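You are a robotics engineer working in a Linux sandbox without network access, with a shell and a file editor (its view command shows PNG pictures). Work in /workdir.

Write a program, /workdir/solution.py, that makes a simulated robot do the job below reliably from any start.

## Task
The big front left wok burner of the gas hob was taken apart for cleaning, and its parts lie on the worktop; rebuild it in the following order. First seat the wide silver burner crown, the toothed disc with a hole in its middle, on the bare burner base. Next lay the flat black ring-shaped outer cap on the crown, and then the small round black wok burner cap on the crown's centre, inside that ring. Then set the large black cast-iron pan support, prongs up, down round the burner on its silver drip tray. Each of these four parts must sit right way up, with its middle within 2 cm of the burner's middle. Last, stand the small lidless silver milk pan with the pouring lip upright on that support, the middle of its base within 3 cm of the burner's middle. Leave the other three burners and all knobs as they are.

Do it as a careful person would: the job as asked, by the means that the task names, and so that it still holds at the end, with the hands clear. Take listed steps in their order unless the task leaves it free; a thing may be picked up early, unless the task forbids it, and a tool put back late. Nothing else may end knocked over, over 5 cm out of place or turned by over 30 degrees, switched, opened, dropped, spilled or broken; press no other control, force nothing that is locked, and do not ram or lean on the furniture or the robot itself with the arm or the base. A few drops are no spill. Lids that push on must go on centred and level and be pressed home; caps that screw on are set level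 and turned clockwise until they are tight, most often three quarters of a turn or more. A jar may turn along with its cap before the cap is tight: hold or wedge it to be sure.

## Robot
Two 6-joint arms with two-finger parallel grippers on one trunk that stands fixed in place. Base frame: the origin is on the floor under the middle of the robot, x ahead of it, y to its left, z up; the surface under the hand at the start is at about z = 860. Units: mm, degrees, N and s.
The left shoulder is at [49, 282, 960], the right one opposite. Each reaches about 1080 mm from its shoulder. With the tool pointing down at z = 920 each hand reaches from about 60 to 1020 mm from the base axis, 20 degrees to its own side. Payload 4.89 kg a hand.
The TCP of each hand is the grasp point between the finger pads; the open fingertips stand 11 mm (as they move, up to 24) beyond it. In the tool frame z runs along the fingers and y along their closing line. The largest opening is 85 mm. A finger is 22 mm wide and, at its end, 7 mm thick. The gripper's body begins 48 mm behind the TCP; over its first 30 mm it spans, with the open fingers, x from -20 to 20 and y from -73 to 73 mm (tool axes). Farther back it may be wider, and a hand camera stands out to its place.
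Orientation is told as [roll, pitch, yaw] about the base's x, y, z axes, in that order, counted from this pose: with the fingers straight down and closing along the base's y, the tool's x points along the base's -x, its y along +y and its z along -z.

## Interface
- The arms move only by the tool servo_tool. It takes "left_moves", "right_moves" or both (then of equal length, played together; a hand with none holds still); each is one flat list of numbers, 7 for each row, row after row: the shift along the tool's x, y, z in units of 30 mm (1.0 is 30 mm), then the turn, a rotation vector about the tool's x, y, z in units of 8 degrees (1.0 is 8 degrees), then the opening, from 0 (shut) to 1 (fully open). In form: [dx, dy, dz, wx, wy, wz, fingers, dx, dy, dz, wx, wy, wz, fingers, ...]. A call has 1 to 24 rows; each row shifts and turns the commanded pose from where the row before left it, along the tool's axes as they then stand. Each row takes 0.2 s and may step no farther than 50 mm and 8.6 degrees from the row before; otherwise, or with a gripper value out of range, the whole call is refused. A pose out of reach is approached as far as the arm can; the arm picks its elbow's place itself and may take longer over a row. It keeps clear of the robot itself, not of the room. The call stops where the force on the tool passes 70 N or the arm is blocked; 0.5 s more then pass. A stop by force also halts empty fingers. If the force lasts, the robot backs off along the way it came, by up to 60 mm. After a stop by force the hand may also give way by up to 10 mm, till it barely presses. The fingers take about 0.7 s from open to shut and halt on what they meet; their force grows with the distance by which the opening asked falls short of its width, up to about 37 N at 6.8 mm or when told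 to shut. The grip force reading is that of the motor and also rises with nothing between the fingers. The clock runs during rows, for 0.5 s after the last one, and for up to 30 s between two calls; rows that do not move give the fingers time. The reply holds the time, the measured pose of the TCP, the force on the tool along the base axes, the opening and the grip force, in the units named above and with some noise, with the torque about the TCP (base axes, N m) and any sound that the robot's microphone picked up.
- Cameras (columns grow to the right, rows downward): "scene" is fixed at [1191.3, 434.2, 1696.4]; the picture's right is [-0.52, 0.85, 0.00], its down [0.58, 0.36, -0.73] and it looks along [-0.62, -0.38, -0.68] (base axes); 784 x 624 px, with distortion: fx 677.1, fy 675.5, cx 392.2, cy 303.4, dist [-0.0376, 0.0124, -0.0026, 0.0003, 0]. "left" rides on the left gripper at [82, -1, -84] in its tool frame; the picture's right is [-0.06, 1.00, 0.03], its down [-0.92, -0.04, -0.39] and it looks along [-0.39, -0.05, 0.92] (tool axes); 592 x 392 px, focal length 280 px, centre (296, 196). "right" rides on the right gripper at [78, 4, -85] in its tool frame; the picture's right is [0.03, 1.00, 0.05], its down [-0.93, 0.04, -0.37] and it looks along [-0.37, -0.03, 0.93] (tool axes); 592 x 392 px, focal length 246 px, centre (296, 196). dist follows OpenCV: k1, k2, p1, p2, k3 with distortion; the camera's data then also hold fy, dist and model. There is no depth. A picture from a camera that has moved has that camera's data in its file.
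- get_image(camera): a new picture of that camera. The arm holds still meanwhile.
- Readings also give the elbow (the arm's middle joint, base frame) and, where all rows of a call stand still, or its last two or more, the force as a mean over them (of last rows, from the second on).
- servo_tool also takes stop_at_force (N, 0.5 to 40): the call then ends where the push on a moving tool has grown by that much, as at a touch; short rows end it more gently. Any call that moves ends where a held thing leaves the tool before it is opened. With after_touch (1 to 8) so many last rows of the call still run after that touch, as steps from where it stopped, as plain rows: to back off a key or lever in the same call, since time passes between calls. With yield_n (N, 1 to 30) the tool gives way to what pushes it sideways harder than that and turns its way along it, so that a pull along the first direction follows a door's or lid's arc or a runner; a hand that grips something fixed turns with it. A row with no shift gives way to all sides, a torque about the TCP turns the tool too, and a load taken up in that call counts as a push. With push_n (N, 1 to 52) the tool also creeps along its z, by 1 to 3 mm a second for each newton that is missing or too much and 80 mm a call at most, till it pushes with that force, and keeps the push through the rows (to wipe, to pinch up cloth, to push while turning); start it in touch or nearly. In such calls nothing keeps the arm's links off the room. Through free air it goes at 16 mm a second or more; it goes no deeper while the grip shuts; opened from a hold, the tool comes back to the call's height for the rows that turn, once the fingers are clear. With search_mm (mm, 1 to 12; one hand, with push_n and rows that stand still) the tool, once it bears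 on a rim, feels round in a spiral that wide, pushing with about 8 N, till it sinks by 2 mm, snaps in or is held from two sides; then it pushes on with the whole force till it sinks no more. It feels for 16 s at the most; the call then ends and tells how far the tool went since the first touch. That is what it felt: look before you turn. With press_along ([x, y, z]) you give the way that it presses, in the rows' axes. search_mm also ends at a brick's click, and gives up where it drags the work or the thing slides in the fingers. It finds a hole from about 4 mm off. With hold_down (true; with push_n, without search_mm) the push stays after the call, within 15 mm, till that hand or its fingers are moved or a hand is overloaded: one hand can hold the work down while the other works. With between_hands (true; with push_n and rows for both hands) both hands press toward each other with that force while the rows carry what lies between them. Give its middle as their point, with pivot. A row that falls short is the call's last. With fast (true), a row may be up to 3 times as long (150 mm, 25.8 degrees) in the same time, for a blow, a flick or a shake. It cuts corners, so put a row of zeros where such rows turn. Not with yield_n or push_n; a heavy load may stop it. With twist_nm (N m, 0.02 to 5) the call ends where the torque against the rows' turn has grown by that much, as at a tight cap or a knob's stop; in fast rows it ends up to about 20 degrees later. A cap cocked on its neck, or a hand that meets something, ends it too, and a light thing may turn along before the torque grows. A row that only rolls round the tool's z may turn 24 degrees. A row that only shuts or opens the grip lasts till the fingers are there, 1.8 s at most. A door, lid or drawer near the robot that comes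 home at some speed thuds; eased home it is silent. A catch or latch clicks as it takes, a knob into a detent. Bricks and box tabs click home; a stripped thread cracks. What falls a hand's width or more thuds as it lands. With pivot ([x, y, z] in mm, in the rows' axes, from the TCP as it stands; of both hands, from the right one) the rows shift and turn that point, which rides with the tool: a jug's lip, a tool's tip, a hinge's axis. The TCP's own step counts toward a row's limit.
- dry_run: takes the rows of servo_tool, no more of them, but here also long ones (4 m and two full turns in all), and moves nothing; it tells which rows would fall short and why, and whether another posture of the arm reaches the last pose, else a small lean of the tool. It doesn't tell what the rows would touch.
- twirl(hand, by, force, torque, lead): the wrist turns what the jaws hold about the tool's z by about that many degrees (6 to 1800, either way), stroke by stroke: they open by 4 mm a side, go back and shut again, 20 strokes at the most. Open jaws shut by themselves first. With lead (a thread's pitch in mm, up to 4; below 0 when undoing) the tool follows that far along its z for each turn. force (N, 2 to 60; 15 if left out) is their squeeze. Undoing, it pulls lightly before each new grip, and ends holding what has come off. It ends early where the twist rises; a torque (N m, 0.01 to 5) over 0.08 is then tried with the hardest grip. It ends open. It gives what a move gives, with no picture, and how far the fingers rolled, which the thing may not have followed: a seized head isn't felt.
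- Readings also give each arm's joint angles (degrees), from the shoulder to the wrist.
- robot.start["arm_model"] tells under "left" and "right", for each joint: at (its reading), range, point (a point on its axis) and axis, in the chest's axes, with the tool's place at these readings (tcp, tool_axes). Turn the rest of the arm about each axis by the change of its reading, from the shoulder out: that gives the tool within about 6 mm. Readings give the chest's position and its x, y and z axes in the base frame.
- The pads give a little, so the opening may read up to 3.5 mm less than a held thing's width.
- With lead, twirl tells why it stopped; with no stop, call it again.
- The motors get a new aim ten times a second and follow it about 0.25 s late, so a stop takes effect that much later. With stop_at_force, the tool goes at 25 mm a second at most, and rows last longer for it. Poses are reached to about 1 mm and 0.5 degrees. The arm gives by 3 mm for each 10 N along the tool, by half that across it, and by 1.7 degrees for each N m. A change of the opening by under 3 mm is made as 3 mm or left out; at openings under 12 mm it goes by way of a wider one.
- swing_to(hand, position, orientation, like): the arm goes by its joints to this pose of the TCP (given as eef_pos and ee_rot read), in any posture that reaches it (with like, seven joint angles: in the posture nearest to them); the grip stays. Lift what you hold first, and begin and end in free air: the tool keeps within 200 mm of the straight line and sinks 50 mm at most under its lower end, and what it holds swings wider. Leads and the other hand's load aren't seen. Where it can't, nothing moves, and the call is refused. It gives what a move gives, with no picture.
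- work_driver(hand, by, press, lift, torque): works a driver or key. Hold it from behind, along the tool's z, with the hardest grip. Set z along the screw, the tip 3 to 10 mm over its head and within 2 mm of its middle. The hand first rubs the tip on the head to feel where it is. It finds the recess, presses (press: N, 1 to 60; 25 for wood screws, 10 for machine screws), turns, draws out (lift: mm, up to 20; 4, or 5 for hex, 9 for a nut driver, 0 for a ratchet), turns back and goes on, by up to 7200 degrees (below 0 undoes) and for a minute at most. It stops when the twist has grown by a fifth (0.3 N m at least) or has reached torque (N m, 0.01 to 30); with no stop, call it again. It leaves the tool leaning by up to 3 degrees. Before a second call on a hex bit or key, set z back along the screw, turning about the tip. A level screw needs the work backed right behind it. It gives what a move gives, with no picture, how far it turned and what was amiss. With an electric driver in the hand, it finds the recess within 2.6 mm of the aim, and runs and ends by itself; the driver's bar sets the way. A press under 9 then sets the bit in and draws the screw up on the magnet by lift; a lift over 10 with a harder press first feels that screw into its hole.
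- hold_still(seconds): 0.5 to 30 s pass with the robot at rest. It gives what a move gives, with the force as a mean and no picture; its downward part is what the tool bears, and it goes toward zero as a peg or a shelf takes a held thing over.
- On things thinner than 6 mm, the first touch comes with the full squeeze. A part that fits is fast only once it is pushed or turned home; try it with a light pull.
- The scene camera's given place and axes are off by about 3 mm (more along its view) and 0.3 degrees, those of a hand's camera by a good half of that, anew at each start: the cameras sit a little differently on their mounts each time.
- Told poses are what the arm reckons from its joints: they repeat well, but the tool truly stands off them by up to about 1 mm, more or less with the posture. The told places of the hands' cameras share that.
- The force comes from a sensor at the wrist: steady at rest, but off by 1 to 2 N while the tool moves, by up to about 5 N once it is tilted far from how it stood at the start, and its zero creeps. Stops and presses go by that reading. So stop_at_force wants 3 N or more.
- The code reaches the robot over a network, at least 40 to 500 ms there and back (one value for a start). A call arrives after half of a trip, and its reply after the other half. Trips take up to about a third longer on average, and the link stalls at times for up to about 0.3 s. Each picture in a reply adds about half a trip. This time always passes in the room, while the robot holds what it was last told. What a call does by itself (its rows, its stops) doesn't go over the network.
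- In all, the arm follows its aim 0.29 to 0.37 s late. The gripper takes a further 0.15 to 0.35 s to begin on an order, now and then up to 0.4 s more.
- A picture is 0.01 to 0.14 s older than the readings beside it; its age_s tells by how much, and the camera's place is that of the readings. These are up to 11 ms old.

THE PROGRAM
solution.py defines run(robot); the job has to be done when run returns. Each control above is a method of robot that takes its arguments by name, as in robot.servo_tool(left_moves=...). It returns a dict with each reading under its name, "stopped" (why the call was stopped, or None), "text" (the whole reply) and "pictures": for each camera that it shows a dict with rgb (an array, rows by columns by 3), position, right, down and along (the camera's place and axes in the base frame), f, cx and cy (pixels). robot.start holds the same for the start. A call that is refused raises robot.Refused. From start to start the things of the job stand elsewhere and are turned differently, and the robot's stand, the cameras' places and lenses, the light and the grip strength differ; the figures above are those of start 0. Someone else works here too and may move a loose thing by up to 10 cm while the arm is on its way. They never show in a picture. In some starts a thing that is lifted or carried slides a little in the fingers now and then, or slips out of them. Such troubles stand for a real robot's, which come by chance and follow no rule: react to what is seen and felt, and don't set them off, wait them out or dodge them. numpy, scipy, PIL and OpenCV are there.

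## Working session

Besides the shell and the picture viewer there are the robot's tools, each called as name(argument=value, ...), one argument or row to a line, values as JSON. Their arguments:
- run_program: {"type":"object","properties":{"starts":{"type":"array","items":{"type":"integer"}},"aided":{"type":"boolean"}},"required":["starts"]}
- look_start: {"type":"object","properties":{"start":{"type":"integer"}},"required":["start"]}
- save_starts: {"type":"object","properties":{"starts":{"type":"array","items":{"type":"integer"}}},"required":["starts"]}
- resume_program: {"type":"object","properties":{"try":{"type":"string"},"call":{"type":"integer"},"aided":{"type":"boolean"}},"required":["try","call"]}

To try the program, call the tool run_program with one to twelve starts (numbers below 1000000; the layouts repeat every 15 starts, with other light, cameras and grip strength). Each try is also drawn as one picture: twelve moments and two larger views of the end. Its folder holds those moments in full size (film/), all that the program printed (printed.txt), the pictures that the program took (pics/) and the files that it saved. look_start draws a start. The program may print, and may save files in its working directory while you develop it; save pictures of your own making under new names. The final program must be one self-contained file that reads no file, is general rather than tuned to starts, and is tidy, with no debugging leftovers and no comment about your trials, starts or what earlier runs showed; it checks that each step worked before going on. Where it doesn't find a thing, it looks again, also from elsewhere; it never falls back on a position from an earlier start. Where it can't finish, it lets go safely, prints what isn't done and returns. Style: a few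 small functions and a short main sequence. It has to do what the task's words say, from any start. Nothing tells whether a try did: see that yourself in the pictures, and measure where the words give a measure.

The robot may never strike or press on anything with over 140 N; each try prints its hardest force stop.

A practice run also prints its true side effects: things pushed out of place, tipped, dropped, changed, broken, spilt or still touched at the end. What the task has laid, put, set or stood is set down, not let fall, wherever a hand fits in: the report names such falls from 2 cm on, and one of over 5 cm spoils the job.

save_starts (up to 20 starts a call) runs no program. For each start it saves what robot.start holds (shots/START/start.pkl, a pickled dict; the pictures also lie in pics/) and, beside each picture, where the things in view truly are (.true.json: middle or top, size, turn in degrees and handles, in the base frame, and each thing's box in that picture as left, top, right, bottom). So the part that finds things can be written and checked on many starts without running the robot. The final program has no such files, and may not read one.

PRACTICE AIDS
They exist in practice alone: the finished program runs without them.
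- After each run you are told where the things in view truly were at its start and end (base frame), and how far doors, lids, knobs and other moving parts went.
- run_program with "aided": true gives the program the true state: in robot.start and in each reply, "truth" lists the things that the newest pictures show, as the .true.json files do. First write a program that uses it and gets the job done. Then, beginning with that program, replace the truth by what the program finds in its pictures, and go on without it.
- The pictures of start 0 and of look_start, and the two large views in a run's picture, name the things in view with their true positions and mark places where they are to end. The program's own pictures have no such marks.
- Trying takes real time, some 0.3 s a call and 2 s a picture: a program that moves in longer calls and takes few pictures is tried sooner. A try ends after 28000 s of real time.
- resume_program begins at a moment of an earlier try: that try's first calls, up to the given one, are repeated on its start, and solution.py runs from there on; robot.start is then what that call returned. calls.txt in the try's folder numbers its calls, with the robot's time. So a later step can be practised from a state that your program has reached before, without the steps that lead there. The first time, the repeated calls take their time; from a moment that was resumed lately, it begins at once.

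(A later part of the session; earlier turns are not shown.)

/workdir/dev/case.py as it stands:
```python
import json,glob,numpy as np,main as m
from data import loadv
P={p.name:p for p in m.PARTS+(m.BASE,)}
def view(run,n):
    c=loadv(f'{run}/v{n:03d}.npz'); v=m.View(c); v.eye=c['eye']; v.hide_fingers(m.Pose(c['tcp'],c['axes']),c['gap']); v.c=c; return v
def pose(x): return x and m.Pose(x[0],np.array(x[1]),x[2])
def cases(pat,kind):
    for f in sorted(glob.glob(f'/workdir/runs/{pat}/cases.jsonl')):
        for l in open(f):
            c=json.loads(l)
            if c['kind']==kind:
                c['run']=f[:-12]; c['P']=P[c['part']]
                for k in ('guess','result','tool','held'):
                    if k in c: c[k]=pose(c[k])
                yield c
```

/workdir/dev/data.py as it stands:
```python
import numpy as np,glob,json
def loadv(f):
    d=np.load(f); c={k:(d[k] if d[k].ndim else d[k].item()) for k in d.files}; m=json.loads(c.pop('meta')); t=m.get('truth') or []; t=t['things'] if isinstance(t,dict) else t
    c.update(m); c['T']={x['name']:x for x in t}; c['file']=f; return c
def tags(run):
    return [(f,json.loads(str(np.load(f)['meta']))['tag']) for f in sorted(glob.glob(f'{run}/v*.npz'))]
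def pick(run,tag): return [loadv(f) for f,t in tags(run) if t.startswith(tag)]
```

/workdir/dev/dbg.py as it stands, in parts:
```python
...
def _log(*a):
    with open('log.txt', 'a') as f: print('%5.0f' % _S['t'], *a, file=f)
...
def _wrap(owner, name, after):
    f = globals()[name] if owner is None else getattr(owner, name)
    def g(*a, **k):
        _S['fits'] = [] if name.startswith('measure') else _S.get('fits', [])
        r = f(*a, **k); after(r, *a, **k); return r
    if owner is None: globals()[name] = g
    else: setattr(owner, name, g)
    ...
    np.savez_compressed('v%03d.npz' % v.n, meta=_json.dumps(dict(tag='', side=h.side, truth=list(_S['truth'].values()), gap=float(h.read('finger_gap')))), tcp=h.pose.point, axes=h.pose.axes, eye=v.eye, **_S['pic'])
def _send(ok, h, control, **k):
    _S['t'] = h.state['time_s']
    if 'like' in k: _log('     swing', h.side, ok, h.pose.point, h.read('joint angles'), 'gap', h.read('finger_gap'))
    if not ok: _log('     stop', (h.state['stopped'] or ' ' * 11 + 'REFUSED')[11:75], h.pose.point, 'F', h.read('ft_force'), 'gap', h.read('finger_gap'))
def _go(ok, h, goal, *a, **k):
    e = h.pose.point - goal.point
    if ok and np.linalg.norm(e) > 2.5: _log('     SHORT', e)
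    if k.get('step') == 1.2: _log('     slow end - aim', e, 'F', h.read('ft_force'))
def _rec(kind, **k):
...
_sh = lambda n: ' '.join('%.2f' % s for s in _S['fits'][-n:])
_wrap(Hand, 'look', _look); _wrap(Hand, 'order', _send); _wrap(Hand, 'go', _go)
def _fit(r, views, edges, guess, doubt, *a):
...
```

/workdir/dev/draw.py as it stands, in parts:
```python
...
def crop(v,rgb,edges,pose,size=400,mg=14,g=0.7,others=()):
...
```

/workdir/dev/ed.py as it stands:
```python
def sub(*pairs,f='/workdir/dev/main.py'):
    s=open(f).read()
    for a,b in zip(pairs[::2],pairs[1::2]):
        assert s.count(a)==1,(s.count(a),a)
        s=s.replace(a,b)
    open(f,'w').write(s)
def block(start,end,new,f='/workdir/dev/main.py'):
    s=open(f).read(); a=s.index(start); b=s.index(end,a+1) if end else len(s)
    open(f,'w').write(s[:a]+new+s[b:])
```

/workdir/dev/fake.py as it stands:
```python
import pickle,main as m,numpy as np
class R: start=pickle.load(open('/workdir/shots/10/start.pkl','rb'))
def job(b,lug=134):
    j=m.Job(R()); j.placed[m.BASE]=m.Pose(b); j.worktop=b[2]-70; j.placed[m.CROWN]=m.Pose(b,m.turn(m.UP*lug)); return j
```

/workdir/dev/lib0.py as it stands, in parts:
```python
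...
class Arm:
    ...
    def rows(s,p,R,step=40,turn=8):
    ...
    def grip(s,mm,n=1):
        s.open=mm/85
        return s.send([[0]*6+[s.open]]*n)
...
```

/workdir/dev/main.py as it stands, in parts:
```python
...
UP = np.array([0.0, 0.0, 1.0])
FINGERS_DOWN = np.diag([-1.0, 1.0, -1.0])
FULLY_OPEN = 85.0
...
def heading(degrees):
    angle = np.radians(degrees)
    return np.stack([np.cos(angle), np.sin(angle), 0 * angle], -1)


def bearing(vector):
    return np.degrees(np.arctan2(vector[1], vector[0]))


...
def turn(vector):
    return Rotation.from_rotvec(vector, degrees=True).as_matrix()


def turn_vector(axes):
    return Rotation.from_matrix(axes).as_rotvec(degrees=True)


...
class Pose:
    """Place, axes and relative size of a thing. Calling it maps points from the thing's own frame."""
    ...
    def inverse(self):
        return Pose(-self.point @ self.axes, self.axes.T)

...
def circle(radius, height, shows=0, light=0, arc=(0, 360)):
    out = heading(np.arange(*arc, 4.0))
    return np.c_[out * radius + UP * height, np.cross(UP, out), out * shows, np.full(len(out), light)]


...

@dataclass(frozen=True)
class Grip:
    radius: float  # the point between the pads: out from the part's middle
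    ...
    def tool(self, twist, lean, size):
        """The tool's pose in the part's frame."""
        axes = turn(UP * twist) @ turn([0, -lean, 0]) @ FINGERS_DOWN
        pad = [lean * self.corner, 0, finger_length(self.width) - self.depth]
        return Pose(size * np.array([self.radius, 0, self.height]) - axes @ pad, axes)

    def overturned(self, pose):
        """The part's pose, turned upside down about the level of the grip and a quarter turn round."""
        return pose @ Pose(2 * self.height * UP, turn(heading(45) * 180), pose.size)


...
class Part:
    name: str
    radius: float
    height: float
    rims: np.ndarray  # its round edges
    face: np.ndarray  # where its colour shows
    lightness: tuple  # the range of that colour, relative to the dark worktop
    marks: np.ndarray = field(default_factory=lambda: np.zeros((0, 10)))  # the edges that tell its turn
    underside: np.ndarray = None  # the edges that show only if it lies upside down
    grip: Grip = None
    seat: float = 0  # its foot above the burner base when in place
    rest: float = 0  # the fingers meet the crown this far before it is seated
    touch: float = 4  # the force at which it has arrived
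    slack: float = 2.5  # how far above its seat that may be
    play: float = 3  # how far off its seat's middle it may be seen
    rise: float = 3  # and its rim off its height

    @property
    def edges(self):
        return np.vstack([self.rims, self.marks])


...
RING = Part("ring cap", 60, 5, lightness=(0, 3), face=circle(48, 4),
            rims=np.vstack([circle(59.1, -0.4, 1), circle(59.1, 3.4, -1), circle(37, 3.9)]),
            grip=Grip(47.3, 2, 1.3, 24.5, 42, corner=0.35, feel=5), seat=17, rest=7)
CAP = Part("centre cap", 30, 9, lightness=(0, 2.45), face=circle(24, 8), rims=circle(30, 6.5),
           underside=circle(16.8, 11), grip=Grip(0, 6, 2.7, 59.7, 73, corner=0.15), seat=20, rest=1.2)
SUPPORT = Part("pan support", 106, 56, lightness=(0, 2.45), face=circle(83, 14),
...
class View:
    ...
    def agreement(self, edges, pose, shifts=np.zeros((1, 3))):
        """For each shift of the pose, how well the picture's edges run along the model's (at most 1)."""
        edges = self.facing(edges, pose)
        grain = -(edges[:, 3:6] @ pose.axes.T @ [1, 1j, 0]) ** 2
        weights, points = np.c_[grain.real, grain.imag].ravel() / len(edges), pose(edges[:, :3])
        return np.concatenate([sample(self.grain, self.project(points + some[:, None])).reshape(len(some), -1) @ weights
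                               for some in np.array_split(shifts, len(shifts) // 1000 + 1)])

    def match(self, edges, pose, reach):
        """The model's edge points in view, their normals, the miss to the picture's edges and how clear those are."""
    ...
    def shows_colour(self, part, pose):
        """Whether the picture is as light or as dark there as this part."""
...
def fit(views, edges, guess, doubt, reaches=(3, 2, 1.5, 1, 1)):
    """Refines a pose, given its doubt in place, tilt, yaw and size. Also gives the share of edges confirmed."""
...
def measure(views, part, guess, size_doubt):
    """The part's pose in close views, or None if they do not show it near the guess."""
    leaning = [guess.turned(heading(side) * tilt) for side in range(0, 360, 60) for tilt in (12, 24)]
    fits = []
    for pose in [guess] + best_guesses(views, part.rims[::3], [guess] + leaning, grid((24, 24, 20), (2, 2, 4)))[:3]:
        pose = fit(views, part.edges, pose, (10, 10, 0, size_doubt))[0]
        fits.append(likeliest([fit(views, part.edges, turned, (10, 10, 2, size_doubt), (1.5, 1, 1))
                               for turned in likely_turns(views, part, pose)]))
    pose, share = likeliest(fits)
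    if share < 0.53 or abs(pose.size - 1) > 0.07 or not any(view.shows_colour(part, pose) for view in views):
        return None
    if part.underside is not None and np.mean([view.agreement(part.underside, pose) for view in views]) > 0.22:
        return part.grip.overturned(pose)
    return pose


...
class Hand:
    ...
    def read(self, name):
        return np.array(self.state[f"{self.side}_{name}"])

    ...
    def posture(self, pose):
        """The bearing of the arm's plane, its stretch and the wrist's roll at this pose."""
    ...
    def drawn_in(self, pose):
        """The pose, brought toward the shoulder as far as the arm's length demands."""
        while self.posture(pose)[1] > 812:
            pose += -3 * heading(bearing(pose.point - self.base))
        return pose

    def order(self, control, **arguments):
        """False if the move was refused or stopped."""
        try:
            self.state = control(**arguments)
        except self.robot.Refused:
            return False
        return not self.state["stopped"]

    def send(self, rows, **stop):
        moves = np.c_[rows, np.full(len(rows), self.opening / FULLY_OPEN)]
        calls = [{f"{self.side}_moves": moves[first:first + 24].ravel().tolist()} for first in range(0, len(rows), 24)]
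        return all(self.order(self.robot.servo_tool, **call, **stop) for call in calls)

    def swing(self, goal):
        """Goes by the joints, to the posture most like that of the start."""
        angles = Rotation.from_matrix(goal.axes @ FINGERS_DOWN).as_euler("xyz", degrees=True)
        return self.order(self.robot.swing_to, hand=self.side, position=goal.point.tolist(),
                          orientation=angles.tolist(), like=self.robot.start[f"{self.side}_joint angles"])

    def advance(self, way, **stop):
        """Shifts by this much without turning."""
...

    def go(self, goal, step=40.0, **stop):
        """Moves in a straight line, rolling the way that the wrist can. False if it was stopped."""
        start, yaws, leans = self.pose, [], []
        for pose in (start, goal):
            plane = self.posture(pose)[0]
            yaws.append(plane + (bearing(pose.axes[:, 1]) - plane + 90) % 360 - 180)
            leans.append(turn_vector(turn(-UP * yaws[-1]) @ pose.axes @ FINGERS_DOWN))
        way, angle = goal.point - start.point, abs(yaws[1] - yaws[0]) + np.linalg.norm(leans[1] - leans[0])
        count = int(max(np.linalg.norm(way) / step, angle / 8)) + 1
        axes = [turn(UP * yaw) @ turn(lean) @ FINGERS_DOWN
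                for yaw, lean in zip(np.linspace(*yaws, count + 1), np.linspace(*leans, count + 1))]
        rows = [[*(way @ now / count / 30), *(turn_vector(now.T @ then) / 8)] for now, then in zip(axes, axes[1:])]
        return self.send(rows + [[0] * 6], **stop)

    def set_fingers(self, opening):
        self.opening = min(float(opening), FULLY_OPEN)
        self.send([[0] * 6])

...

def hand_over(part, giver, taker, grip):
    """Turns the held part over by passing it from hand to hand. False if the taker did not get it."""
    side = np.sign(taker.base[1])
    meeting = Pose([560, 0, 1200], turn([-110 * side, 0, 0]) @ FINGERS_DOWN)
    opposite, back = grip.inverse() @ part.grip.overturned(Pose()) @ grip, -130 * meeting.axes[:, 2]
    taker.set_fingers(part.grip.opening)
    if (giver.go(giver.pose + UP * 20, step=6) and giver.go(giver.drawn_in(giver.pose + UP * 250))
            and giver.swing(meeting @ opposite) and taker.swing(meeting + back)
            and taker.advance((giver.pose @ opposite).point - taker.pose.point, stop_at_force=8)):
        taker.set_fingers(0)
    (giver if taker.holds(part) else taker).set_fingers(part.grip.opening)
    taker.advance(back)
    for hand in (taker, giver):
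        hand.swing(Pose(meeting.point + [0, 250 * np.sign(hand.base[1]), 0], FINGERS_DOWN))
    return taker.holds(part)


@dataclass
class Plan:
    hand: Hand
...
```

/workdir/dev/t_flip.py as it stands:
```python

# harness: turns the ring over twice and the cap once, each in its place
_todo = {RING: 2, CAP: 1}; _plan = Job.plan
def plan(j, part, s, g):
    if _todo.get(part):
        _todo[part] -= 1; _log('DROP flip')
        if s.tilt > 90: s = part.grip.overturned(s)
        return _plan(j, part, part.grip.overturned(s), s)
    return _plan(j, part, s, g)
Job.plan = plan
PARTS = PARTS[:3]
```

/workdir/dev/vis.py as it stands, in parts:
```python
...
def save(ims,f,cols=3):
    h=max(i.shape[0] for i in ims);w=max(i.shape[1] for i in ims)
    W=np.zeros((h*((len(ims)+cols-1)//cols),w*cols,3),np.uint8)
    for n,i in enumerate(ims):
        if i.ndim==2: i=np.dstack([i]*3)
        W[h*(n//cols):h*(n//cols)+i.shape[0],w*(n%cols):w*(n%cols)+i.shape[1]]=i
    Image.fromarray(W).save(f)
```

resume_program(
  try="020_start28",
  call=150,
)

```text
start 28: the program ran to its end; ended at 339 s after 20 calls; force stops 0; side effects: the hand isn't clear of cap wok; picture: runs/023_start28/film.png
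truly, at the start (base frame, mm): wok burner crown middle [629.0, 145.0, 864.0], turned 176.0 degrees; wok burner base top [909.0, 206.0, 920.0], turned -86.0 degrees; ring-shaped outer burner cap middle [650.0, -151.0, 852.0], turned -9.0 degrees; wok burner head top [629.0, 145.0, 870.0], turned 176.0 degrees; wok burner cap middle [500.0, -275.0, 854.0], turned -154.0 degrees; large pan support middle [582.0, 404.0, 878.0], turned 72.0 degrees; wok burner drip tray top [909.0, 206.0, 908.0], turned -86.0 degrees; milk pan middle [559.0, -506.0, 899.0], turned -86.0 degrees; wok burner top [582.0, 404.0, 905.0], turned 73.0 degrees; battery drawer middle [822.0, 212.0, 866.0], slid to 0.0 (shut 0.0, open 82.0); battery middle [777.0, 471.0, 881.0], turned -46.0 degrees
truly, at the end (base frame, mm): wok burner crown middle [909.0, 206.0, 934.0], turned -108.0 degrees; wok burner base top [909.0, 206.0, 920.0], turned -86.0 degrees; ring-shaped outer burner cap middle [909.0, 207.0, 940.0], turned 57.0 degrees; wok burner head top [909.0, 206.0, 940.0], turned -108.0 degrees; wok burner cap middle [500.0, -276.0, 854.0], turned -154.0 degrees; large pan support middle [582.0, 404.0, 878.0], turned 72.0 degrees; wok burner drip tray top [909.0, 206.0, 908.0], turned -86.0 degrees; milk pan middle [559.0, -506.0, 899.0], turned -86.0 degrees; wok burner top [582.0, 404.0, 905.0], turned 73.0 degrees; small burner knob top middle [845.0, -145.0, 916.0], slid to -0.0 (shut 0.0, open 3.0); small burner knob middle [845.0, -145.0, 929.0], turned to 0.0 degrees (shut 0.0, open 180.0); back right burner knob top middle [840.0, -84.0, 916.0], slid to -0.0 (shut 0.0, open 3.0); back right burner knob middle [840.0, -84.0, 929.0], turned to 0.0 degrees (shut 0.0, open 180.0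); right middle cupboard door middle [504.0, -210.0, 477.0], turned to 0.0 degrees (shut 0.0, open 108.0); back left burner knob top middle [836.0, -23.0, 916.0], slid to -0.0 (shut 0.0, open 3.0); back left burner knob middle [836.0, -23.0, 929.0], turned to 0.0 degrees (shut 0.0, open 180.0)
truly, parts that move: battery drawer slides from 0 (shut) to 82 (open) mm: 0 at the start, 0 to 0 on the way, 0 at the end; small burner knob top slides from 0 (shut) to 3 (open) mm: -0 at the start, -0 to -0 on the way, -0 at the end; small burner knob turns from 0 (shut) to 180 (open) degrees: 0 at the start, 0 to 0 on the way, 0 at the end; back right burner knob top slides from 0 (shut) to 3 (open) mm: -0 at the start, -0 to -0 on the way, -0 at the end; back right burner knob turns from 0 (shut) to 180 (open) degrees: 0 at the start, 0 to 0 on the way, 0 at the end; right middle cupboard door turns from 0 (shut) to 108 (open) degrees: 0 at the start, 0 to 0 on the way, 0 at the end; back left burner knob top slides from 0 (shut) to 3 (open) mm: -0 at the start, -0 to -0 on the way, -0 at the end; back left burner knob turns from 0 (shut) to 180 (open) degrees: 0 at the start, 0 to 0 on the way, 0 at the end
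solution.py:807: UserWarning: Gimbal lock detected. Setting third angle to zero since it is not possible to uniquely determine all angles.
  _run(_R(robot)); print('end', _S['t'], 's,', _S['n'], 'pictures')
end 339.3 s, 0 pictures
```

```bash
cd /workdir && grep -v " 2[45][0-9]\.[0-9 ] 1[12]" runs/023_start28/log.txt | cut -c1-160
```

```text
  295 110
  295      refused it found no way there; nothing moved
  296 110 r-90
  296      refused it found no way there; nothing moved
  297 110 r90
  297      refused it found no way there; nothing moved
  298 fwd30 r0
  301      swing left True [ 495.4  112.8 1199.6] [ -6.8 -11.3   0.  112.8  11.8 -23.  -89.7] gap 85.1
  304 fwd30 r90
  307      swing left True [ 495.1  112.2 1199.9] [ -6.7 -11.3   0.  112.6  11.2 -23.1  -0.3] gap 85.1
  310 fwd30 r-90
  314      swing left True [ 494.9  113.4 1199.9] [  -7.   -12.1    0.   114.3   16.1  -22.9 -175.5] gap 85.1
  319 back30 r0
  322      swing left True [ 625.2  112.6 1199.8] [ -3.   42.8   0.   43.1  -4.   33.  -89.7] gap 85.1
  324 back30 r90
  327      swing left True [ 624.8  112.2 1200. ] [-3.  42.9  0.  42.9 -4.  33.1  0. ] gap 85.1
  329 back30 r-90
  334      swing left True [ 625.5  112.3 1200.2] [  -3.    41.5    0.    44.    -0.3   32.9 -175.2] gap 85.1
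```

```bash
cd /workdir/dev && python - <<'E'
from ed import *
sub('''    side = np.sign(taker.base[1])
    meeting = Pose([560, 0, 1200], turn([-110 * side, 0, 0]) @ FINGERS_DOWN)
''','''    level = Rotation.from_euler("zxz", np.sign(taker.base[1]) * np.array([45, -90, 30]), degrees=True)
    meeting = Pose([560, 0, 1150], level.as_matrix() @ FINGERS_DOWN)
''','giver.pose + UP * 250','giver.pose + UP * 230')
E
cat main.py dbg.py t_flip.py > ../solution.py; python dig.py 01[01] | grep -v "SLIP\|slid" | cut -c1-8
```

```text
start24 
start26 
start29 
start31 
start33 
start34 
start39 
```

run_program(
  starts=[26,39],
  aided=true,
)

```text
start 26: the program ran to its end; ended at 1911 s after 889 calls; force stops 1, the hardest at 70 N; side effects: none; picture: runs/024_start26/film.png
truly, at the start (base frame, mm): wok burner crown middle [602.0, 171.0, 869.0], turned 128.0 degrees; wok burner base top [875.0, 212.0, 925.0], turned -87.0 degrees; ring-shaped outer burner cap middle [496.0, -46.0, 857.0], turned 67.0 degrees; wok burner head top [602.0, 171.0, 874.0], turned 128.0 degrees; wok burner cap middle [542.0, -241.0, 859.0], turned -121.0 degrees; large pan support middle [554.0, 439.0, 882.0], turned -113.0 degrees; wok burner drip tray top [875.0, 212.0, 913.0], turned -87.0 degrees; milk pan middle [557.0, -472.0, 904.0], turned -105.0 degrees; wok burner top [554.0, 439.0, 910.0], turned -112.0 degrees; small burner knob middle [803.0, -137.0, 933.0], turned to 0.0 degrees (shut 0.0, open 180.0); small burner knob top middle [803.0, -137.0, 921.0], slid to -0.0 (shut 0.0, open 3.0); back right burner knob middle [800.0, -76.0, 933.0], turned to 0.0 degrees (shut 0.0, open 180.0); back right burner knob top middle [800.0, -76.0, 921.0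], slid to -0.0 (shut 0.0, open 3.0); back left burner knob middle [796.0, -15.0, 933.0], turned to 0.0 degrees (shut 0.0, open 180.0); back left burner knob top middle [796.0, -15.0, 921.0], slid to -0.0 (shut 0.0, open 3.0); wok burner knob middle [793.0, 45.0, 933.0], turned to 0.0 degrees (shut 0.0, open 180.0)
truly, at the end (base frame, mm): wok burner crown middle [875.0, 212.0, 939.0], turned 129.0 degrees; wok burner base top [875.0, 212.0, 925.0], turned -87.0 degrees; ring-shaped outer burner cap middle [497.0, -96.0, 857.0], turned -161.0 degrees; wok burner head top [875.0, 212.0, 944.0], turned 129.0 degrees; wok burner cap middle [542.0, -241.0, 859.0], turned -121.0 degrees; large pan support middle [554.0, 439.0, 882.0], turned -113.0 degrees; wok burner drip tray top [875.0, 212.0, 913.0], turned -87.0 degrees; milk pan middle [557.0, -472.0, 904.0], turned -105.0 degrees; wok burner top [554.0, 439.0, 910.0], turned -112.0 degrees; wok burner knob middle [793.0, 45.0, 933.0], turned to 0.0 degrees (shut 0.0, open 180.0); wok burner knob top middle [793.0, 45.0, 921.0], slid to -0.0 (shut 0.0, open 3.0); back left burner knob middle [796.0, -15.0, 933.0], turned to 0.0 degrees (shut 0.0, open 180.0); back left burner knob top middle [796.0, -15.0, 921.0], slid to -0.0 (shut 0.0, open 3.0); back right burner knob middle [800.0, -76.0, 933.0], turned to 0.0 degrees (shut 0.0, open 180.0); back right burner knob top middle [800.0, -76.0, 921.0], slid to -0.0 (shut 0.0, open 3.0); battery drawer middle [788.0, 220.0, 871.0], slid to 0.0 (shut 0.0, open 82.0)
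truly, parts that move: small burner knob turns from 0 (shut) to 180 (open) degrees: 0 at the start, 0 to 0 on the way, 0 at the end; small burner knob top slides from 0 (shut) to 3 (open) mm: -0 at the start, -0 to -0 on the way, -0 at the end; back right burner knob turns from 0 (shut) to 180 (open) degrees: 0 at the start, 0 to 0 on the way, 0 at the end; back right burner knob top slides from 0 (shut) to 3 (open) mm: -0 at the start, -0 to -0 on the way, -0 at the end; back left burner knob turns from 0 (shut) to 180 (open) degrees: 0 at the start, 0 to 0 on the way, 0 at the end; back left burner knob top slides from 0 (shut) to 3 (open) mm: -0 at the start, -0 to -0 on the way, -0 at the end; wok burner knob turns from 0 (shut) to 180 (open) degrees: 0 at the start, 0 to 0 on the way, 0 at the end; battery drawer slides from 0 (shut) to 82 (open) mm: 0 at the start, 0 to 0 on the way, 0 at the end
Stopped: the ring cap could not be seated. Not in place: ring cap, centre cap
end 1911.2 s, 179 pictures

start 39: the program ran to its end; ended at 1258 s after 745 calls; force stops 0; side effects: none; picture: runs/024_start39/film.png
truly, at the start (base frame, mm): wok burner crown middle [574.0, 144.0, 865.0], turned -1.0 degrees; wok burner base top [904.0, 201.0, 920.0], turned -88.0 degrees; ring-shaped outer burner cap middle [635.0, -60.0, 852.0], turned -64.0 degrees; wok burner head top [574.0, 144.0, 870.0], turned -1.0 degrees; wok burner cap middle [501.0, -354.0, 855.0], turned -69.0 degrees; large pan support middle [507.0, 423.0, 878.0], turned 128.0 degrees; wok burner drip tray top [904.0, 201.0, 908.0], turned -88.0 degrees; milk pan middle [685.0, -491.0, 900.0], turned -75.0 degrees; wok burner top [507.0, 423.0, 906.0], turned 129.0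 degrees; small burner knob middle [828.0, -147.0, 929.0], turned to 0.0 degrees (shut 0.0, open 180.0); small burner knob top middle [828.0, -147.0, 916.0], slid to -0.0 (shut 0.0, open 3.0); back right burner knob middle [825.0, -86.0, 929.0], turned to 0.0 degrees (shut 0.0, open 180.0); back right burner knob top middle [825.0, -86.0, 916.0], slid to -0.0 (shut 0.0, open 3.0); back left burner knob middle [823.0, -25.0, 929.0], turned to 0.0 degrees (shut 0.0, open 180.0); back left burner knob top middle [823.0, -25.0, 916.0], slid to -0.0 (shut 0.0, open 3.0); wok burner knob middle [821.0, 36.0, 929.0], turned to 0.0 degrees (shut 0.0, open 180.0)
truly, at the end (base frame, mm): wok burner crown middle [903.0, 201.0, 935.0], turned 57.0 degrees; wok burner base top [904.0, 201.0, 920.0], turned -88.0 degrees; ring-shaped outer burner cap middle [903.0, 200.0, 940.0], turned 19.0 degrees; wok burner head top [903.0, 201.0, 940.0], turned 57.0 degrees; wok burner cap middle [825.0, 104.0, 913.0], turned -162.0 degrees; large pan support middle [507.0, 423.0, 878.0], turned 128.0 degrees; wok burner drip tray top [904.0, 201.0, 908.0], turned -88.0 degrees; milk pan middle [685.0, -491.0, 900.0], turned -75.0 degrees; wok burner top [507.0, 423.0, 906.0], turned 129.0 degrees; wok burner knob middle [821.0, 35.0, 929.0], turned to 0.0 degrees (shut 0.0, open 180.0); battery drawer middle [818.0, 210.0, 867.0], slid to 0.0 (shut 0.0, open 82.0); wok burner knob top middle [821.0, 35.0, 916.0], slid to -0.0 (shut 0.0, open 3.0); back left burner knob middle [823.0, -26.0, 929.0], turned to 0.0 degrees (shut 0.0, open 180.0); back left burner knob top middle [823.0, -26.0, 916.0], slid to -0.0 (shut 0.0, open 3.0); back right burner knob middle [825.0, -86.0, 929.0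], turned to 0.0 degrees (shut 0.0, open 180.0); back right burner knob top middle [825.0, -86.0, 916.0], slid to -0.0 (shut 0.0, open 3.0)
truly, parts that move: small burner knob turns from 0 (shut) to 180 (open) degrees: 0 at the start, 0 to 0 on the way, 0 at the end; small burner knob top slides from 0 (shut) to 3 (open) mm: -0 at the start, -0 to -0 on the way, -0 at the end; back right burner knob turns from 0 (shut) to 180 (open) degrees: 0 at the start, 0 to 0 on the way, 0 at the end; back right burner knob top slides from 0 (shut) to 3 (open) mm: -0 at the start, -0 to -0 on the way, -0 at the end; back left burner knob turns from 0 (shut) to 180 (open) degrees: 0 at the start, 0 to 0 on the way, 0 at the end; back left burner knob top slides from 0 (shut) to 3 (open) mm: -0 at the start, -0 to -0 on the way, -0 at the end; wok burner knob turns from 0 (shut) to 180 (open) degrees: 0 at the start, 0 to 0 on the way, 0 at the end; battery drawer slides from 0 (shut) to 82 (open) mm: 0 at the start, 0 to 0 on the way, 0 at the end
Stopped: the centre cap could not be seated. Not in place: centre cap
end 1257.7 s, 153 pictures
```

```bash
cd /workdir && python dev/dig.py 024 | sed -E 's/(herr|err|low)\([^)]*\) ?//g'; sed -n '/DROP/,$p' runs/024_start26/log.txt | grep -v "sighted\|SHORT\|pre v\|take True\|slow end\|DROP" | sed -E 's/ yaw [-0-9.]+//g; s/ size [0-9.]+//; s/ +/ /g; s/the force on the tool changed by as much as//; s/sh [0-9. ]+//' | cut -c1-150 | grep -v "swing.* -\?2[45][0-9]\.[0-9]\? 1[12]" | head -50
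```

```text
start26 P 0.6 crown | DROP(relay) PR -3.1 DROP(relay) PR pre(v24 0.5 0.55) FORCE notake MISS(v25 0.51) MISS(v34 0.51) P notake P notake MISS(v49 0.23) P pre(v60 2.7 0.72) notake P notake P notake P notake P pre(v72 2.8 0.79) notake P notake P pre(v78 2.4 0.68) notake P notake MISS(v82 0.50) P pre(v93 2.8 0.82) notake MISS(v94 0.49) MISS(v103 0.50) P pre(v114 2.8 0.75) notake P notake P notake MISS(v121 0.50) P notake P notake P pre(v138 2.5 0.72) notake P notake P notake P pre(v147 3.5 0.82) notake P notake MISS(v151 0.49) P pre(v162 3.4 0.78) notake P notake P notake P notake P notake P pre(v177 2.4 0.80) notake P
start39 P -0.2 crown | DROP(relay) PR 12.6 slid(4,4°) -2.0 DROP(relay) PR pre(v25 0.3 0.60) slid(3,1°) SLIP -0.8 P -1.0 ring | DROP(relay) PRl5 70.1 16.8 20.7 24.6 26.5 28.1 22.7 24.7 19.1 MISS(v47 0.35) PR 25.7 1.1 MISS(v62 0.97) Pl10 pre(v73 2.5 0.95) notake Pl10 pre(v76 4.3 0.50) notake Pl10 pre(v79 2.8 0.51) notake Pl10 pre(v82 2.4 0.44) notake Pl10 pre(v85 2.8 0.50) notake MISS(v86 0.60) Pl10 notake Pl10 notake Pl10 notake Pl10 notake Pl10 notake Pl10 notake Pl10 notake Pl10 notake Pl10 notake Pl10 notake Pl10 notake Pl10 notake Pl10 notake Pl10 notake Pl10 notake Pl10 notake Pl10 notake Pl10 notake Pl10 notake Pl10
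 87 plan ring cap ('right', 'sides 120 60 lean 0 twist -90') goal [496.3 -46.2 854.6]
 99 stop row 11 (right hand):  [472.9 -4.4 876.6] F [0. 0.4 0.6] gap 42.2
 103 held v20 [495.7 -45.2 854.9] tilt 0.3 slid [ 0.7 0.7 -0.5] [0.1 0.2 0. ] | TRUE [496. -45. 854.9] tilt 0
 113 swing right True [ 582.8 -38.3 1216.6] [ 3.3 37.8 0. 49.1 -2.9 26.5 -135. ] gap 25.3
 116 swing left True [ 495. 112.5 1150. ] [ -6.7 -9.6 0. 119. 19.9 -23.5 -44.5] gap 41.9
 128 refused it found no way there; nothing moved
 128 swing left False [ 496.1 113.2 1149.9] [ -6.8 -9.4 0. 118.8 19.7 -23.4 -44.6] gap 25.3
 128 stop REFUSED [ 496.1 113.2 1149.9] F [ 1.1 -0.7 -1.5] gap 25.3
 143 held v21 [ 553.8 3.3 1123.1] tilt 48.4 slid [-0.8 0.5 -0.6] [0.2 0.5 0. ] | TRUE [ 554. 3. 1121.9] tilt 132
 175 stop row 12 (left hand):  [516.1 -6.6 883. ] F [ 0.2 -0.7 0.6] gap 24.3
 183 stop row 16 (left hand): the arm was blocked (arm near the other arm) [ 494.3 -76.7 1043.3] F [-0.2 0.2 -0.7] gap 85.1
 185 measure v22 ring cap [498.5 -52.8 857.2] tilt 2.6 
 185 plan ring cap ('right', 'sides 120 60 lean 0 twist -90') goal [498.5 -52.8 857.2]
 191 stop row 2 (right hand): the force on the tool passed its limit at 70 [472.4 -8.8 976.1] F [-5.4 0.5 5.4] gap 46.7
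 191 take False gap 46.7 N 0.0 off [-2.9 4.1 92.3]
 199 measure v25 ring cap None 
 229 measure v34 ring cap None 
 260 measure v43 ring cap [498.9 -52.4 855.9] tilt 2.2 
 260 plan ring cap ('left', 'sides 150 90 lean 0 twist -90') goal [874.9 211.6 942. ]
 286 stop row 11 (left hand):  [456.3 -10.8 880. ] F [ 0.1 -0.6 -0.2] gap 41.9
 290 take False gap 0.0 N 50.9 off [-1.6 19.2 0.7]
 302 measure v46 ring cap [499.4 -52.4 855.9] tilt 2.2 | TRUE [499. -52. 854.9] tilt 180
 302 plan ring cap ('left', 'sides -135 180 lean 0 twist 90') goal [874.9 211.6 942. ]
 342 stop row 6 (left hand):  w [458.9 -48.9 879.9] F [ 0.1 -0.5 0.5] gap 42.2
 345 take False gap 0.0 N 45.3 off [-7.5 38.8 1.1]
 355 measure v49 ring cap None | TRUE [ 498. -101. 854.9] tilt 180
 385 measure v58 ring cap [ 497.8 -101.6 855.9] tilt 1.8 | TRUE [ 498. -101. 854.9] tilt 180
 385 plan ring cap ('left', 'sides -135 180 lean 0 twist 90') goal [874.9 211.6 942. ]
 430 stop row 18 (left hand):  [452.1 -99.7 881.6] F [-0.3 -1.1 0.1] gap 42.2
 433 take False gap 0.0 N 46.3 off [-11.6 35.7 3.6]
 443 measure v61 ring cap [ 502.3 -100.3 855. ] tilt 2.9 
 443 plan ring cap ('left', 'sides 105 90 lean 0 twist -90') goal [874.9 211.6 942. ]
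 468 stop row 12 (left hand):  [471.4 -37. 881.2] F [ 0.2 -1. 0.1] gap 42.2
 471 take False gap 0.0 N 50.2 off [-19.1 17.8 1.9]
 482 measure v64 ring cap [497.1 -90.7 855.9] tilt 2.4 
 482 plan ring cap ('left', 'sides -120 180 lean 0 twist 90') goal [874.9 211.6 942. ]
 526 stop row 20 (left hand):  [462.4 -73. 882.9] F [ 0.3 -1.2 2.5] gap 41.6
 527 take False gap 41.6 N 0.2 off [-11.7 59.2 2.8]
 537 measure v67 ring cap [497.8 -93.7 855.9] tilt 2.2 
 537 plan ring cap ('left', 'sides -120 180 lean 0 twist 90') goal [874.9 211.6 942. ]
 577 take False gap 41.9 N 0.2 off [-15.9 63.5 11.9]
 586 measure v70 ring cap [497.8 -93.5 855.9] tilt 1.6 
 586 plan ring cap ('left', 'sides -120 180 lean 0 twist 90') goal [874.9 211.6 942. ]
 628 stop row 5 (left hand):  w [461.6 -90.5 883.1] F [ 1.1 -2.3 2.4] gap 42.2
 630 take False gap 42.2 N 0.0 off [-12.6 45.2 2.9]
 639 measure v73 ring cap [497. -94.3 856.3] tilt 2.0 
 639 plan ring cap ('left', 'sides -105 180 lean 0 twist 90') goal [874.9 211.6 942. ]
 681 take False gap 41.6 N 0.1 off [-20.3 62.6 8.8]
 691 measure v76 ring cap [497. -94.3 855.9] tilt 1.8 
 691 plan ring cap ('left', 'sides 15 90 lean 0 twist -90') goal [874.9 211.6 942. ]
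```

```bash
cd /workdir && grep "swing\|refus" runs/024_start39/log.txt | sed -E 's/ +/ /g' | tail -14; sed -n '/measure v62/,$p' runs/024_start39/log.txt | sed -E 's/ yaw [-0-9.]+//g; s/ size [0-9.]+//; s/ +/ /g; s/the force on the tool changed by as much as//' | cut -c1-150 | grep -v sighted | (head -12; echo ...; tail -6); tail -7 runs/024_start39/log.txt | cut -c1-150
```

```text
 250 swing right True [ 582.4 -39.4 1083.1] [ 3.3 40.1 0. 65. 15.2 26.8 -135.1] gap 23.2
 253 swing left True [ 494.7 112.6 1150. ] [ -6.7 -9.5 0. 118.6 18.7 -23.4 -45.4] gap 42.0
 269 swing left True [ 560.3 250.1 1150.1] [ 4.2 2.5 0. 86.4 89. 90.2 4.3] gap 42.4
 273 swing right True [ 559.6 -249.9 1150.6] [ 4.2 2.6 0. 86.3 88.8 90.2 4.3] gap 23.2
 388 swing right True [ 574.5 -28.7 1151.4] [ 3.2 32.9 0. 66.7 9.5 19.8 -135.5] gap 60.0
 391 swing left True [ 495.1 112.7 1149.5] [ -6.8 -9.4 0. 118.8 19.6 -23.1 -44.9] gap 73.2
 404 refused it found no way there; nothing moved
 404 swing left False [ 495.3 113.2 1150.8] [ -6.9 -9.4 0. 118.6 19.2 -23. -45. ] gap 60.0
 408 swing right True [ 560.4 -249.8 1150.2] [ 4. 2.5 0. 86.4 89.1 89.9 4.2] gap 73.2
 633 swing right True [ 576. -28.2 1150.2] [ 4.3 37.7 0. 59.2 6.7 25.7 -135.2] gap 59.7
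 637 swing left True [ 495. 112.7 1150.1] [ -6.8 -9.4 0. 118.6 19.1 -23.1 -45. ] gap 73.2
 649 refused it found no way there; nothing moved
 649 swing left False [ 494.7 112.7 1149.5] [ -6.8 -9.3 0. 118.6 19. -23.1 -45.2] gap 59.7
 653 swing right True [ 559.9 -249.8 1150.1] [ 4.1 2.5 0. 86.4 89. 90. 4.2] gap 73.2
 735 measure v62 centre cap None sh 0.97 | TRUE [789. 183. 909.5] tilt 3
 736 SHORT [ 376.1 -347.5 -245.4]
 739 SHORT [ 362. -335.6 -238.3]
 743 SHORT [ 348.1 -323.5 -231.9]
 751 SHORT [ 221. -217.9 -203.4]
 752 SHORT [ -77. -98. -201.1]
 753 SHORT [ -54.6 127.6 -196.7]
 754 SHORT [ 212.6 88.3 -196.8]
 757 SHORT [-109.9 12.2 2.1]
 758 SHORT [-109.5 94.2 1.1]
 758 measure v71 centre cap [788.2 183.7 909.4] tilt 3.0 sh 0.96 | TRUE [789. 183. 909.5] tilt 3
 758 plan centre cap ('left', 'sides -105 -140 lean 10 twist 90') goal [ 500.3 -353.9 849.8]
...
 1251 SHORT [ -1.4 -0.4 -42.3]
 1253 SHORT [-86.5 -28.8 -44.8]
 1254 SHORT [-80.1 52.2 -47.9]
 1254 measure v152 centre cap [825.1 103.7 908.1] tilt 0.9 sh 0.88 | TRUE [825. 104. 908.5] tilt 0
 1254 plan centre cap ('left', 'sides -105 -140 lean 10 twist 90') goal [ 500.3 -353.9 849.8]
 1258 SHORT [ 364. -413.1 -249.1]
 1250      SHORT [ -0.8   0.8 -23.2]
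 1251      SHORT [ -1.4  -0.4 -42.3]
 1253      SHORT [-86.5 -28.8 -44.8]
 1254      SHORT [-80.1  52.2 -47.9]
 1254  measure v152 centre cap [825.1 103.7 908.1] tilt 0.9 yaw -105 size 1.002 sh 0.88 | TRUE [825.  104.  908.5] tilt 0 yaw -162.0
 1254  plan centre cap ('left', 'sides -105 -140 lean 10 twist 90') goal [ 500.3 -353.9  849.8]
 1258      SHORT [ 364.  -413.1 -249.1]
```

```bash
cd /workdir/dev && python - <<'E'
from case import *; from draw import *
ims=[]
for pat,ns in (('024_start26',(17,46,58)),('024_start39',(22,62,71))):
  for c in cases(pat,'measure'):
    if c['views'][0] in ns:
        for k in c['views']:
            v=view(c['run'],k); p=c['result'] or c['guess']; ims.append(crop(v,v.c['rgb'],c['P'].edges[::15],p,300,mg=14 if c['P'] is m.RING else 50))
save(ims,'/workdir/pics/flipring.png',4)
E
```

```text
(no output)
```

View /workdir/pics/flipring.png

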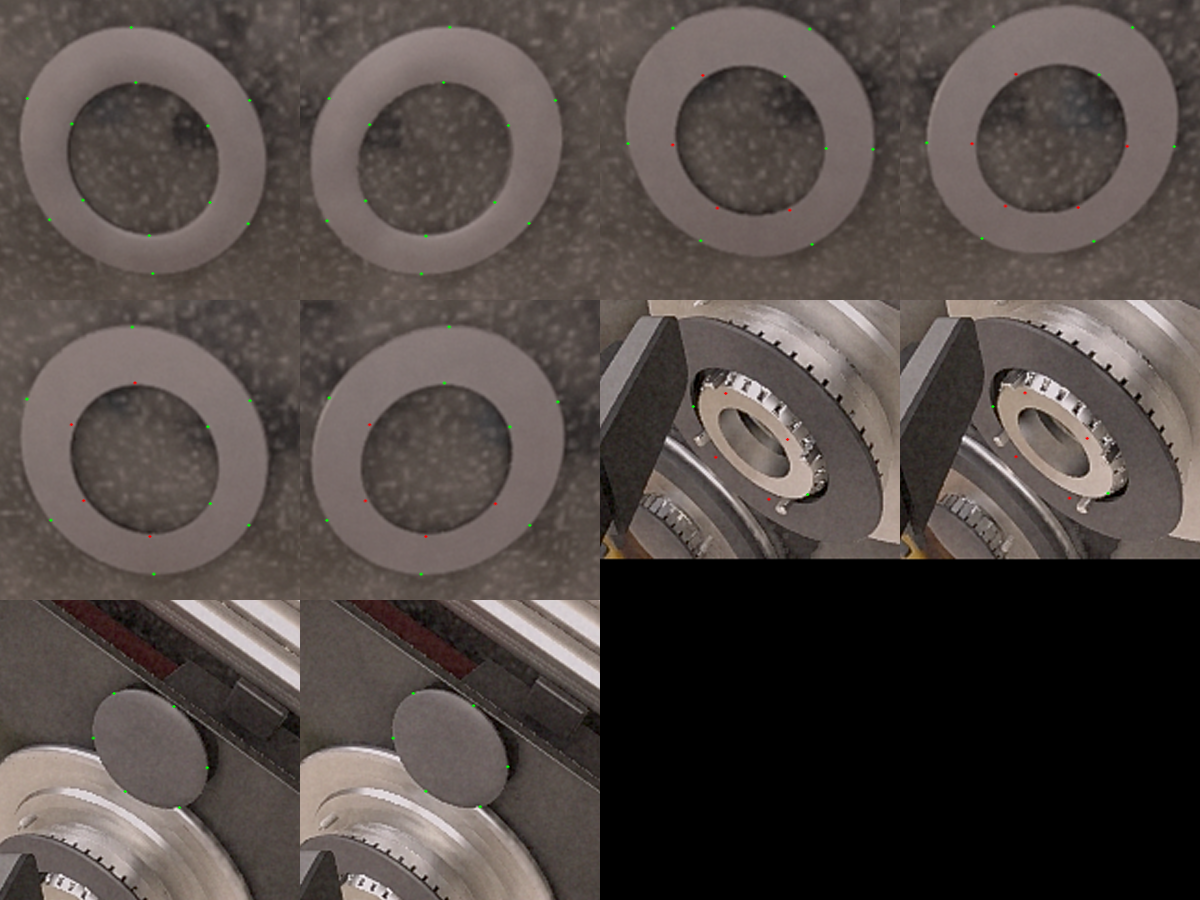

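```bash
cd /workdir/dev
python - <<'E'
from case import *
from scipy.optimize import minimize
np.set_printoptions(precision=2,suppress=True,linewidth=200)
F=[([view(c['run'],k) for k in c['views']],c['result']) for c in cases('024_start26','measure') if c['views'][0] in (46,58)]
def model(p): return np.vstack([m.circle(p[0],p[1],1),m.circle(p[2],4.2,-1),m.circle(p[3],p[4])])
def cost(p):
    e=model(p); s=0
    for vs,g in F:
        q,sh=m.fit(vs,e,m.Pose([*g.point[:2],854.7]),(1,0.1,0,0))
        for v in vs:
            _,_,miss,cl=v.match(e,q,1); s+=np.mean(np.minimum(miss**2,1))
        s+=0.05*(q.point[2]-854.7)**2
    return s+0.01*(p[0]-59.3)**2
r=minimize(cost,[59.3,0,59.8,36.2,4.2],method='Powell',options=dict(maxfev=250,xtol=.02)); print(r.x,r.fun)
for vs,g in F:
    q,sh=m.fit(vs,model(r.x),g,(3,3,0,0)); print(q.point,q.tilt,sh,g.size,m.fit(vs,m.RING.edges,g,(3,3,0,0))[1])
E
```

```text
[59.7   2.43 59.67 36.19  4.58] 0.1888137013871715
[499.52 -51.9  853.83] 1.499502331328073 0.9651807 1.009647846188795 0.5322134
[ 497.85 -101.12  853.79] 1.2063199991165703 0.9649249 1.0084667002516632 0.5498537
```

```bash
cd /workdir/dev && python - <<'E'
from ed import *
sub('''    underside: np.ndarray = None  # the edges that show only if it lies upside down
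''','''    underside: np.ndarray = None  # the edges that it shows when it lies upside down
''',
'''circle(37, 3.9)]),
''','''circle(37, 3.9)]),
            underside=np.vstack([circle(60, 2.3, 1), circle(60, 4.2, -1), circle(36.4, 4.2)]),
''',
'''           underside=circle(16.8, 11), grip''','''           underside=np.vstack([circle(30, 6.5), circle(16.8, 11)]),
           grip''',
'''    if share < 0.53 or abs(pose.size - 1) > 0.07 or not any(view.shows_colour(part, pose) for view in views):
        return None
    if part.underside is not None and np.mean([view.agreement(part.underside, pose) for view in views]) > 0.22:
        return part.grip.overturned(pose)
    return pose
''','''    if part.underside is not None:
        other, other_share = fit(views, part.underside, pose, (3, 3, 0, size_doubt))
        if other_share * len(part.underside) > 1.3 * share * len(part.edges):
            pose, share = part.grip.overturned(other), other_share
    sure = share > 0.53 and abs(pose.size - 1) < 0.07 and any(view.shows_colour(part, pose) for view in views)
    return pose if sure else None
''')
block('    def order(self','    def go(self','''    def send(self, rows, **stop):
        for first in range(0, len(rows), 24):
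            moves = [float(value) for row in rows[first:first + 24] for value in (*row, self.opening / FULLY_OPEN)]
            try:
                self.state = self.robot.servo_tool(**{f"{self.side}_moves": moves}, **stop)
            except self.robot.Refused:
                return False
            if self.state["stopped"]:
                return False
        return True

''')
block('def hand_over','@dataclass\nclass Plan','''def hand_over(part, giver, taker, grip):
    """Turns the held part over by passing it from hand to hand. False if the taker did not get it."""
    side = np.sign(taker.base[1])
    level = Rotation.from_euler("zxz", side * np.array([-45, -90, 30]), degrees=True).as_matrix()
    meeting = Pose([560, 0, 1200], level @ FINGERS_DOWN)
    opposite, back = grip.inverse() @ part.grip.overturned(Pose()) @ grip, -50 * meeting.axes[:, 2]
    taker.opening = part.grip.opening
    if (giver.go(giver.pose + UP * 20, step=6) and giver.go(giver.drawn_in(giver.pose + UP * 200))
            and giver.go(meeting @ opposite) and taker.go(meeting + 3 * back) and taker.go(meeting + back)
            and taker.go(giver.pose @ opposite, step=5, stop_at_force=8)):
        taker.set_fingers(0)
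    (giver if taker.holds(part) else taker).set_fingers(part.grip.opening)
    taker.go(taker.pose + back, step=10)
    giver.go(Pose(meeting.point - [0, 250 * side, 0], FINGERS_DOWN))
    taker.go(Pose(meeting.point + [0, 150 * side, -100], FINGERS_DOWN))
    return taker.holds(part)


''')
sub('''def _send(ok, h, control, **k):''','''def _send(ok, h, rows, **k):''',"_wrap(Hand, 'order', _send)","_wrap(Hand, 'send', _send)",
'''    if k.get('step') == 1.2''','''    if h.pose.tilt < 125: _log('     side', h.side, ok, e, turn_vector(h.pose.axes.T @ goal.axes), h.read('joint angles'), 'gap', h.read('finger_gap'), h.read('ft_force'))
    if k.get('step') == 1.2''',f='/workdir/dev/dbg.py')
E
cat > t9.py <<'E'
from case import *; import collections
np.set_printoptions(precision=2,suppress=True,linewidth=200)
D=collections.defaultdict(list)
for c in cases('0[12]*','measure'):
    P=c['P']
    if P.underside is None or not c['result']: continue
    vs=[view(c['run'],k) for k in c['views']]; t=vs[1].c['T'].get('wok burner cap' if P is m.CAP else 'ring-shaped outer burner cap')
    g=c['result']; g=P.grip.overturned(g) if g.tilt>90 else g
    if not t: continue
    sd=c.get('size_doubt',0)
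    p,s=m.fit(vs,P.edges,g,(3,3,0,sd),(1,1)); q,u=m.fit(vs,P.underside,p,(3,3,0,sd))
    D[P.name,t['tilt']>90].append((u*len(P.underside)/s/len(P.edges),s,u))
for k,a in D.items(): a=np.array(sorted(a)); print(k,len(a),a[:,0].mean(),a[:,0].std(),(a[:4] if k[1] else a[-4:]).tolist())
E
python t9.py | sed -E 's/([0-9]\.[0-9]{2})[0-9]+/\1/g'
python - <<'E'
import main as m, numpy as np
from fake import job
np.set_printoptions(precision=0,suppress=True,linewidth=200)
J=job([900,200,920])
class H(m.Hand):
    pose=None
    def send(s,rows,**k):
        L=[]
        for r in rows:
            s.pose=s.pose@m.Pose(np.array(r[:3])*30,m.turn(np.array(r[3:])*8.)); pl,st,ro=s.posture(s.pose)
            w2=90-np.degrees(np.arcsin(abs(s.pose.axes[:,2]@m.heading(pl+90))))
            L.append([st,ro,w2,np.linalg.norm(r[3:])*80])
        L=np.array(L); A.append([L[:,0].min(),L[:,0].max(),abs(L[:,1]).max(),L[:,2].min(),L[:,3].max()]); return True
    def holds(s,p): return True
for h in J.hands: h.__class__=H
for g,t in (J.hands,J.hands[::-1]):
  for twist in (90,-90):
    for lean in (-20,-10,0,10,20):
      A=[]
      for yaw in (-100,0,100):
        t.pose=t.home; g.pose=m.Pose([520,-250,880],m.turn(m.UP*(yaw+m.bearing(np.array([520,-250,0])-g.base)))@m.FINGERS_DOWN)
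        m.hand_over(m.CAP,g,t,m.CAP.grip.tool(twist,lean,1))
      A=np.array(A); print(g.side,twist,lean,np.array([A[:,0].min(),A[:,1].max(),A[:,2].max(),A[:,3].min(),A[:,4].max()]))
E
```

```text
('ring cap', False) 134 0.71 0.11 [[0.95, 0.76, 0.73], [0.96, 0.76, 0.73], [0.99, 0.79, 0.78], [1.09, 0.73, 0.80]]
('centre cap', False) 119 1.08 0.06 [[1.27, 0.88, 0.56], [1.28, 0.85, 0.54], [1.32, 0.91, 0.60], [1.34, 0.88, 0.59]]
('centre cap', True) 7 1.85 0.04 [[1.79, 0.89, 0.80], [1.81, 0.87, 0.79], [1.82, 0.97, 0.89], [1.82, 0.97, 0.89]]
('ring cap', True) 11 1.62 0.12 [[1.43, 0.67, 0.96], [1.44, 0.67, 0.96], [1.46, 0.56, 0.83], [1.53, 0.63, 0.97]]
left 90 -20 [281. 939. 109.  16.  73.]
left 90 -10 [281. 928. 109.  16.  75.]
left 90 0 [281. 919. 109.  16.  63.]
left 90 10 [281. 911. 109.  13.  57.]
left 90 20 [281. 904. 109.   1.  53.]
left -90 -20 [281. 939. 109.  16.  73.]
left -90 -10 [281. 928. 109.  16.  75.]
left -90 0 [281. 919. 109.  16.  63.]
left -90 10 [281. 911. 109.  13.  57.]
left -90 20 [281. 904. 109.   1.  53.]
right 90 -20 [281. 701. 180.  17.  68.]
right 90 -10 [281. 713. 175.  17.  72.]
right 90 0 [281. 733. 180.  11.  76.]
right 90 10 [281. 744. 177.   2.  66.]
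right 90 20 [281. 743. 175.   1.  66.]
right -90 -20 [281. 701. 180.  17.  68.]
right -90 -10 [281. 713. 175.  17.  72.]
right -90 0 [281. 733. 180.  11.  76.]
right -90 10 [281. 744. 177.   2.  66.]
right -90 20 [281. 743. 175.   1.  66.]
```

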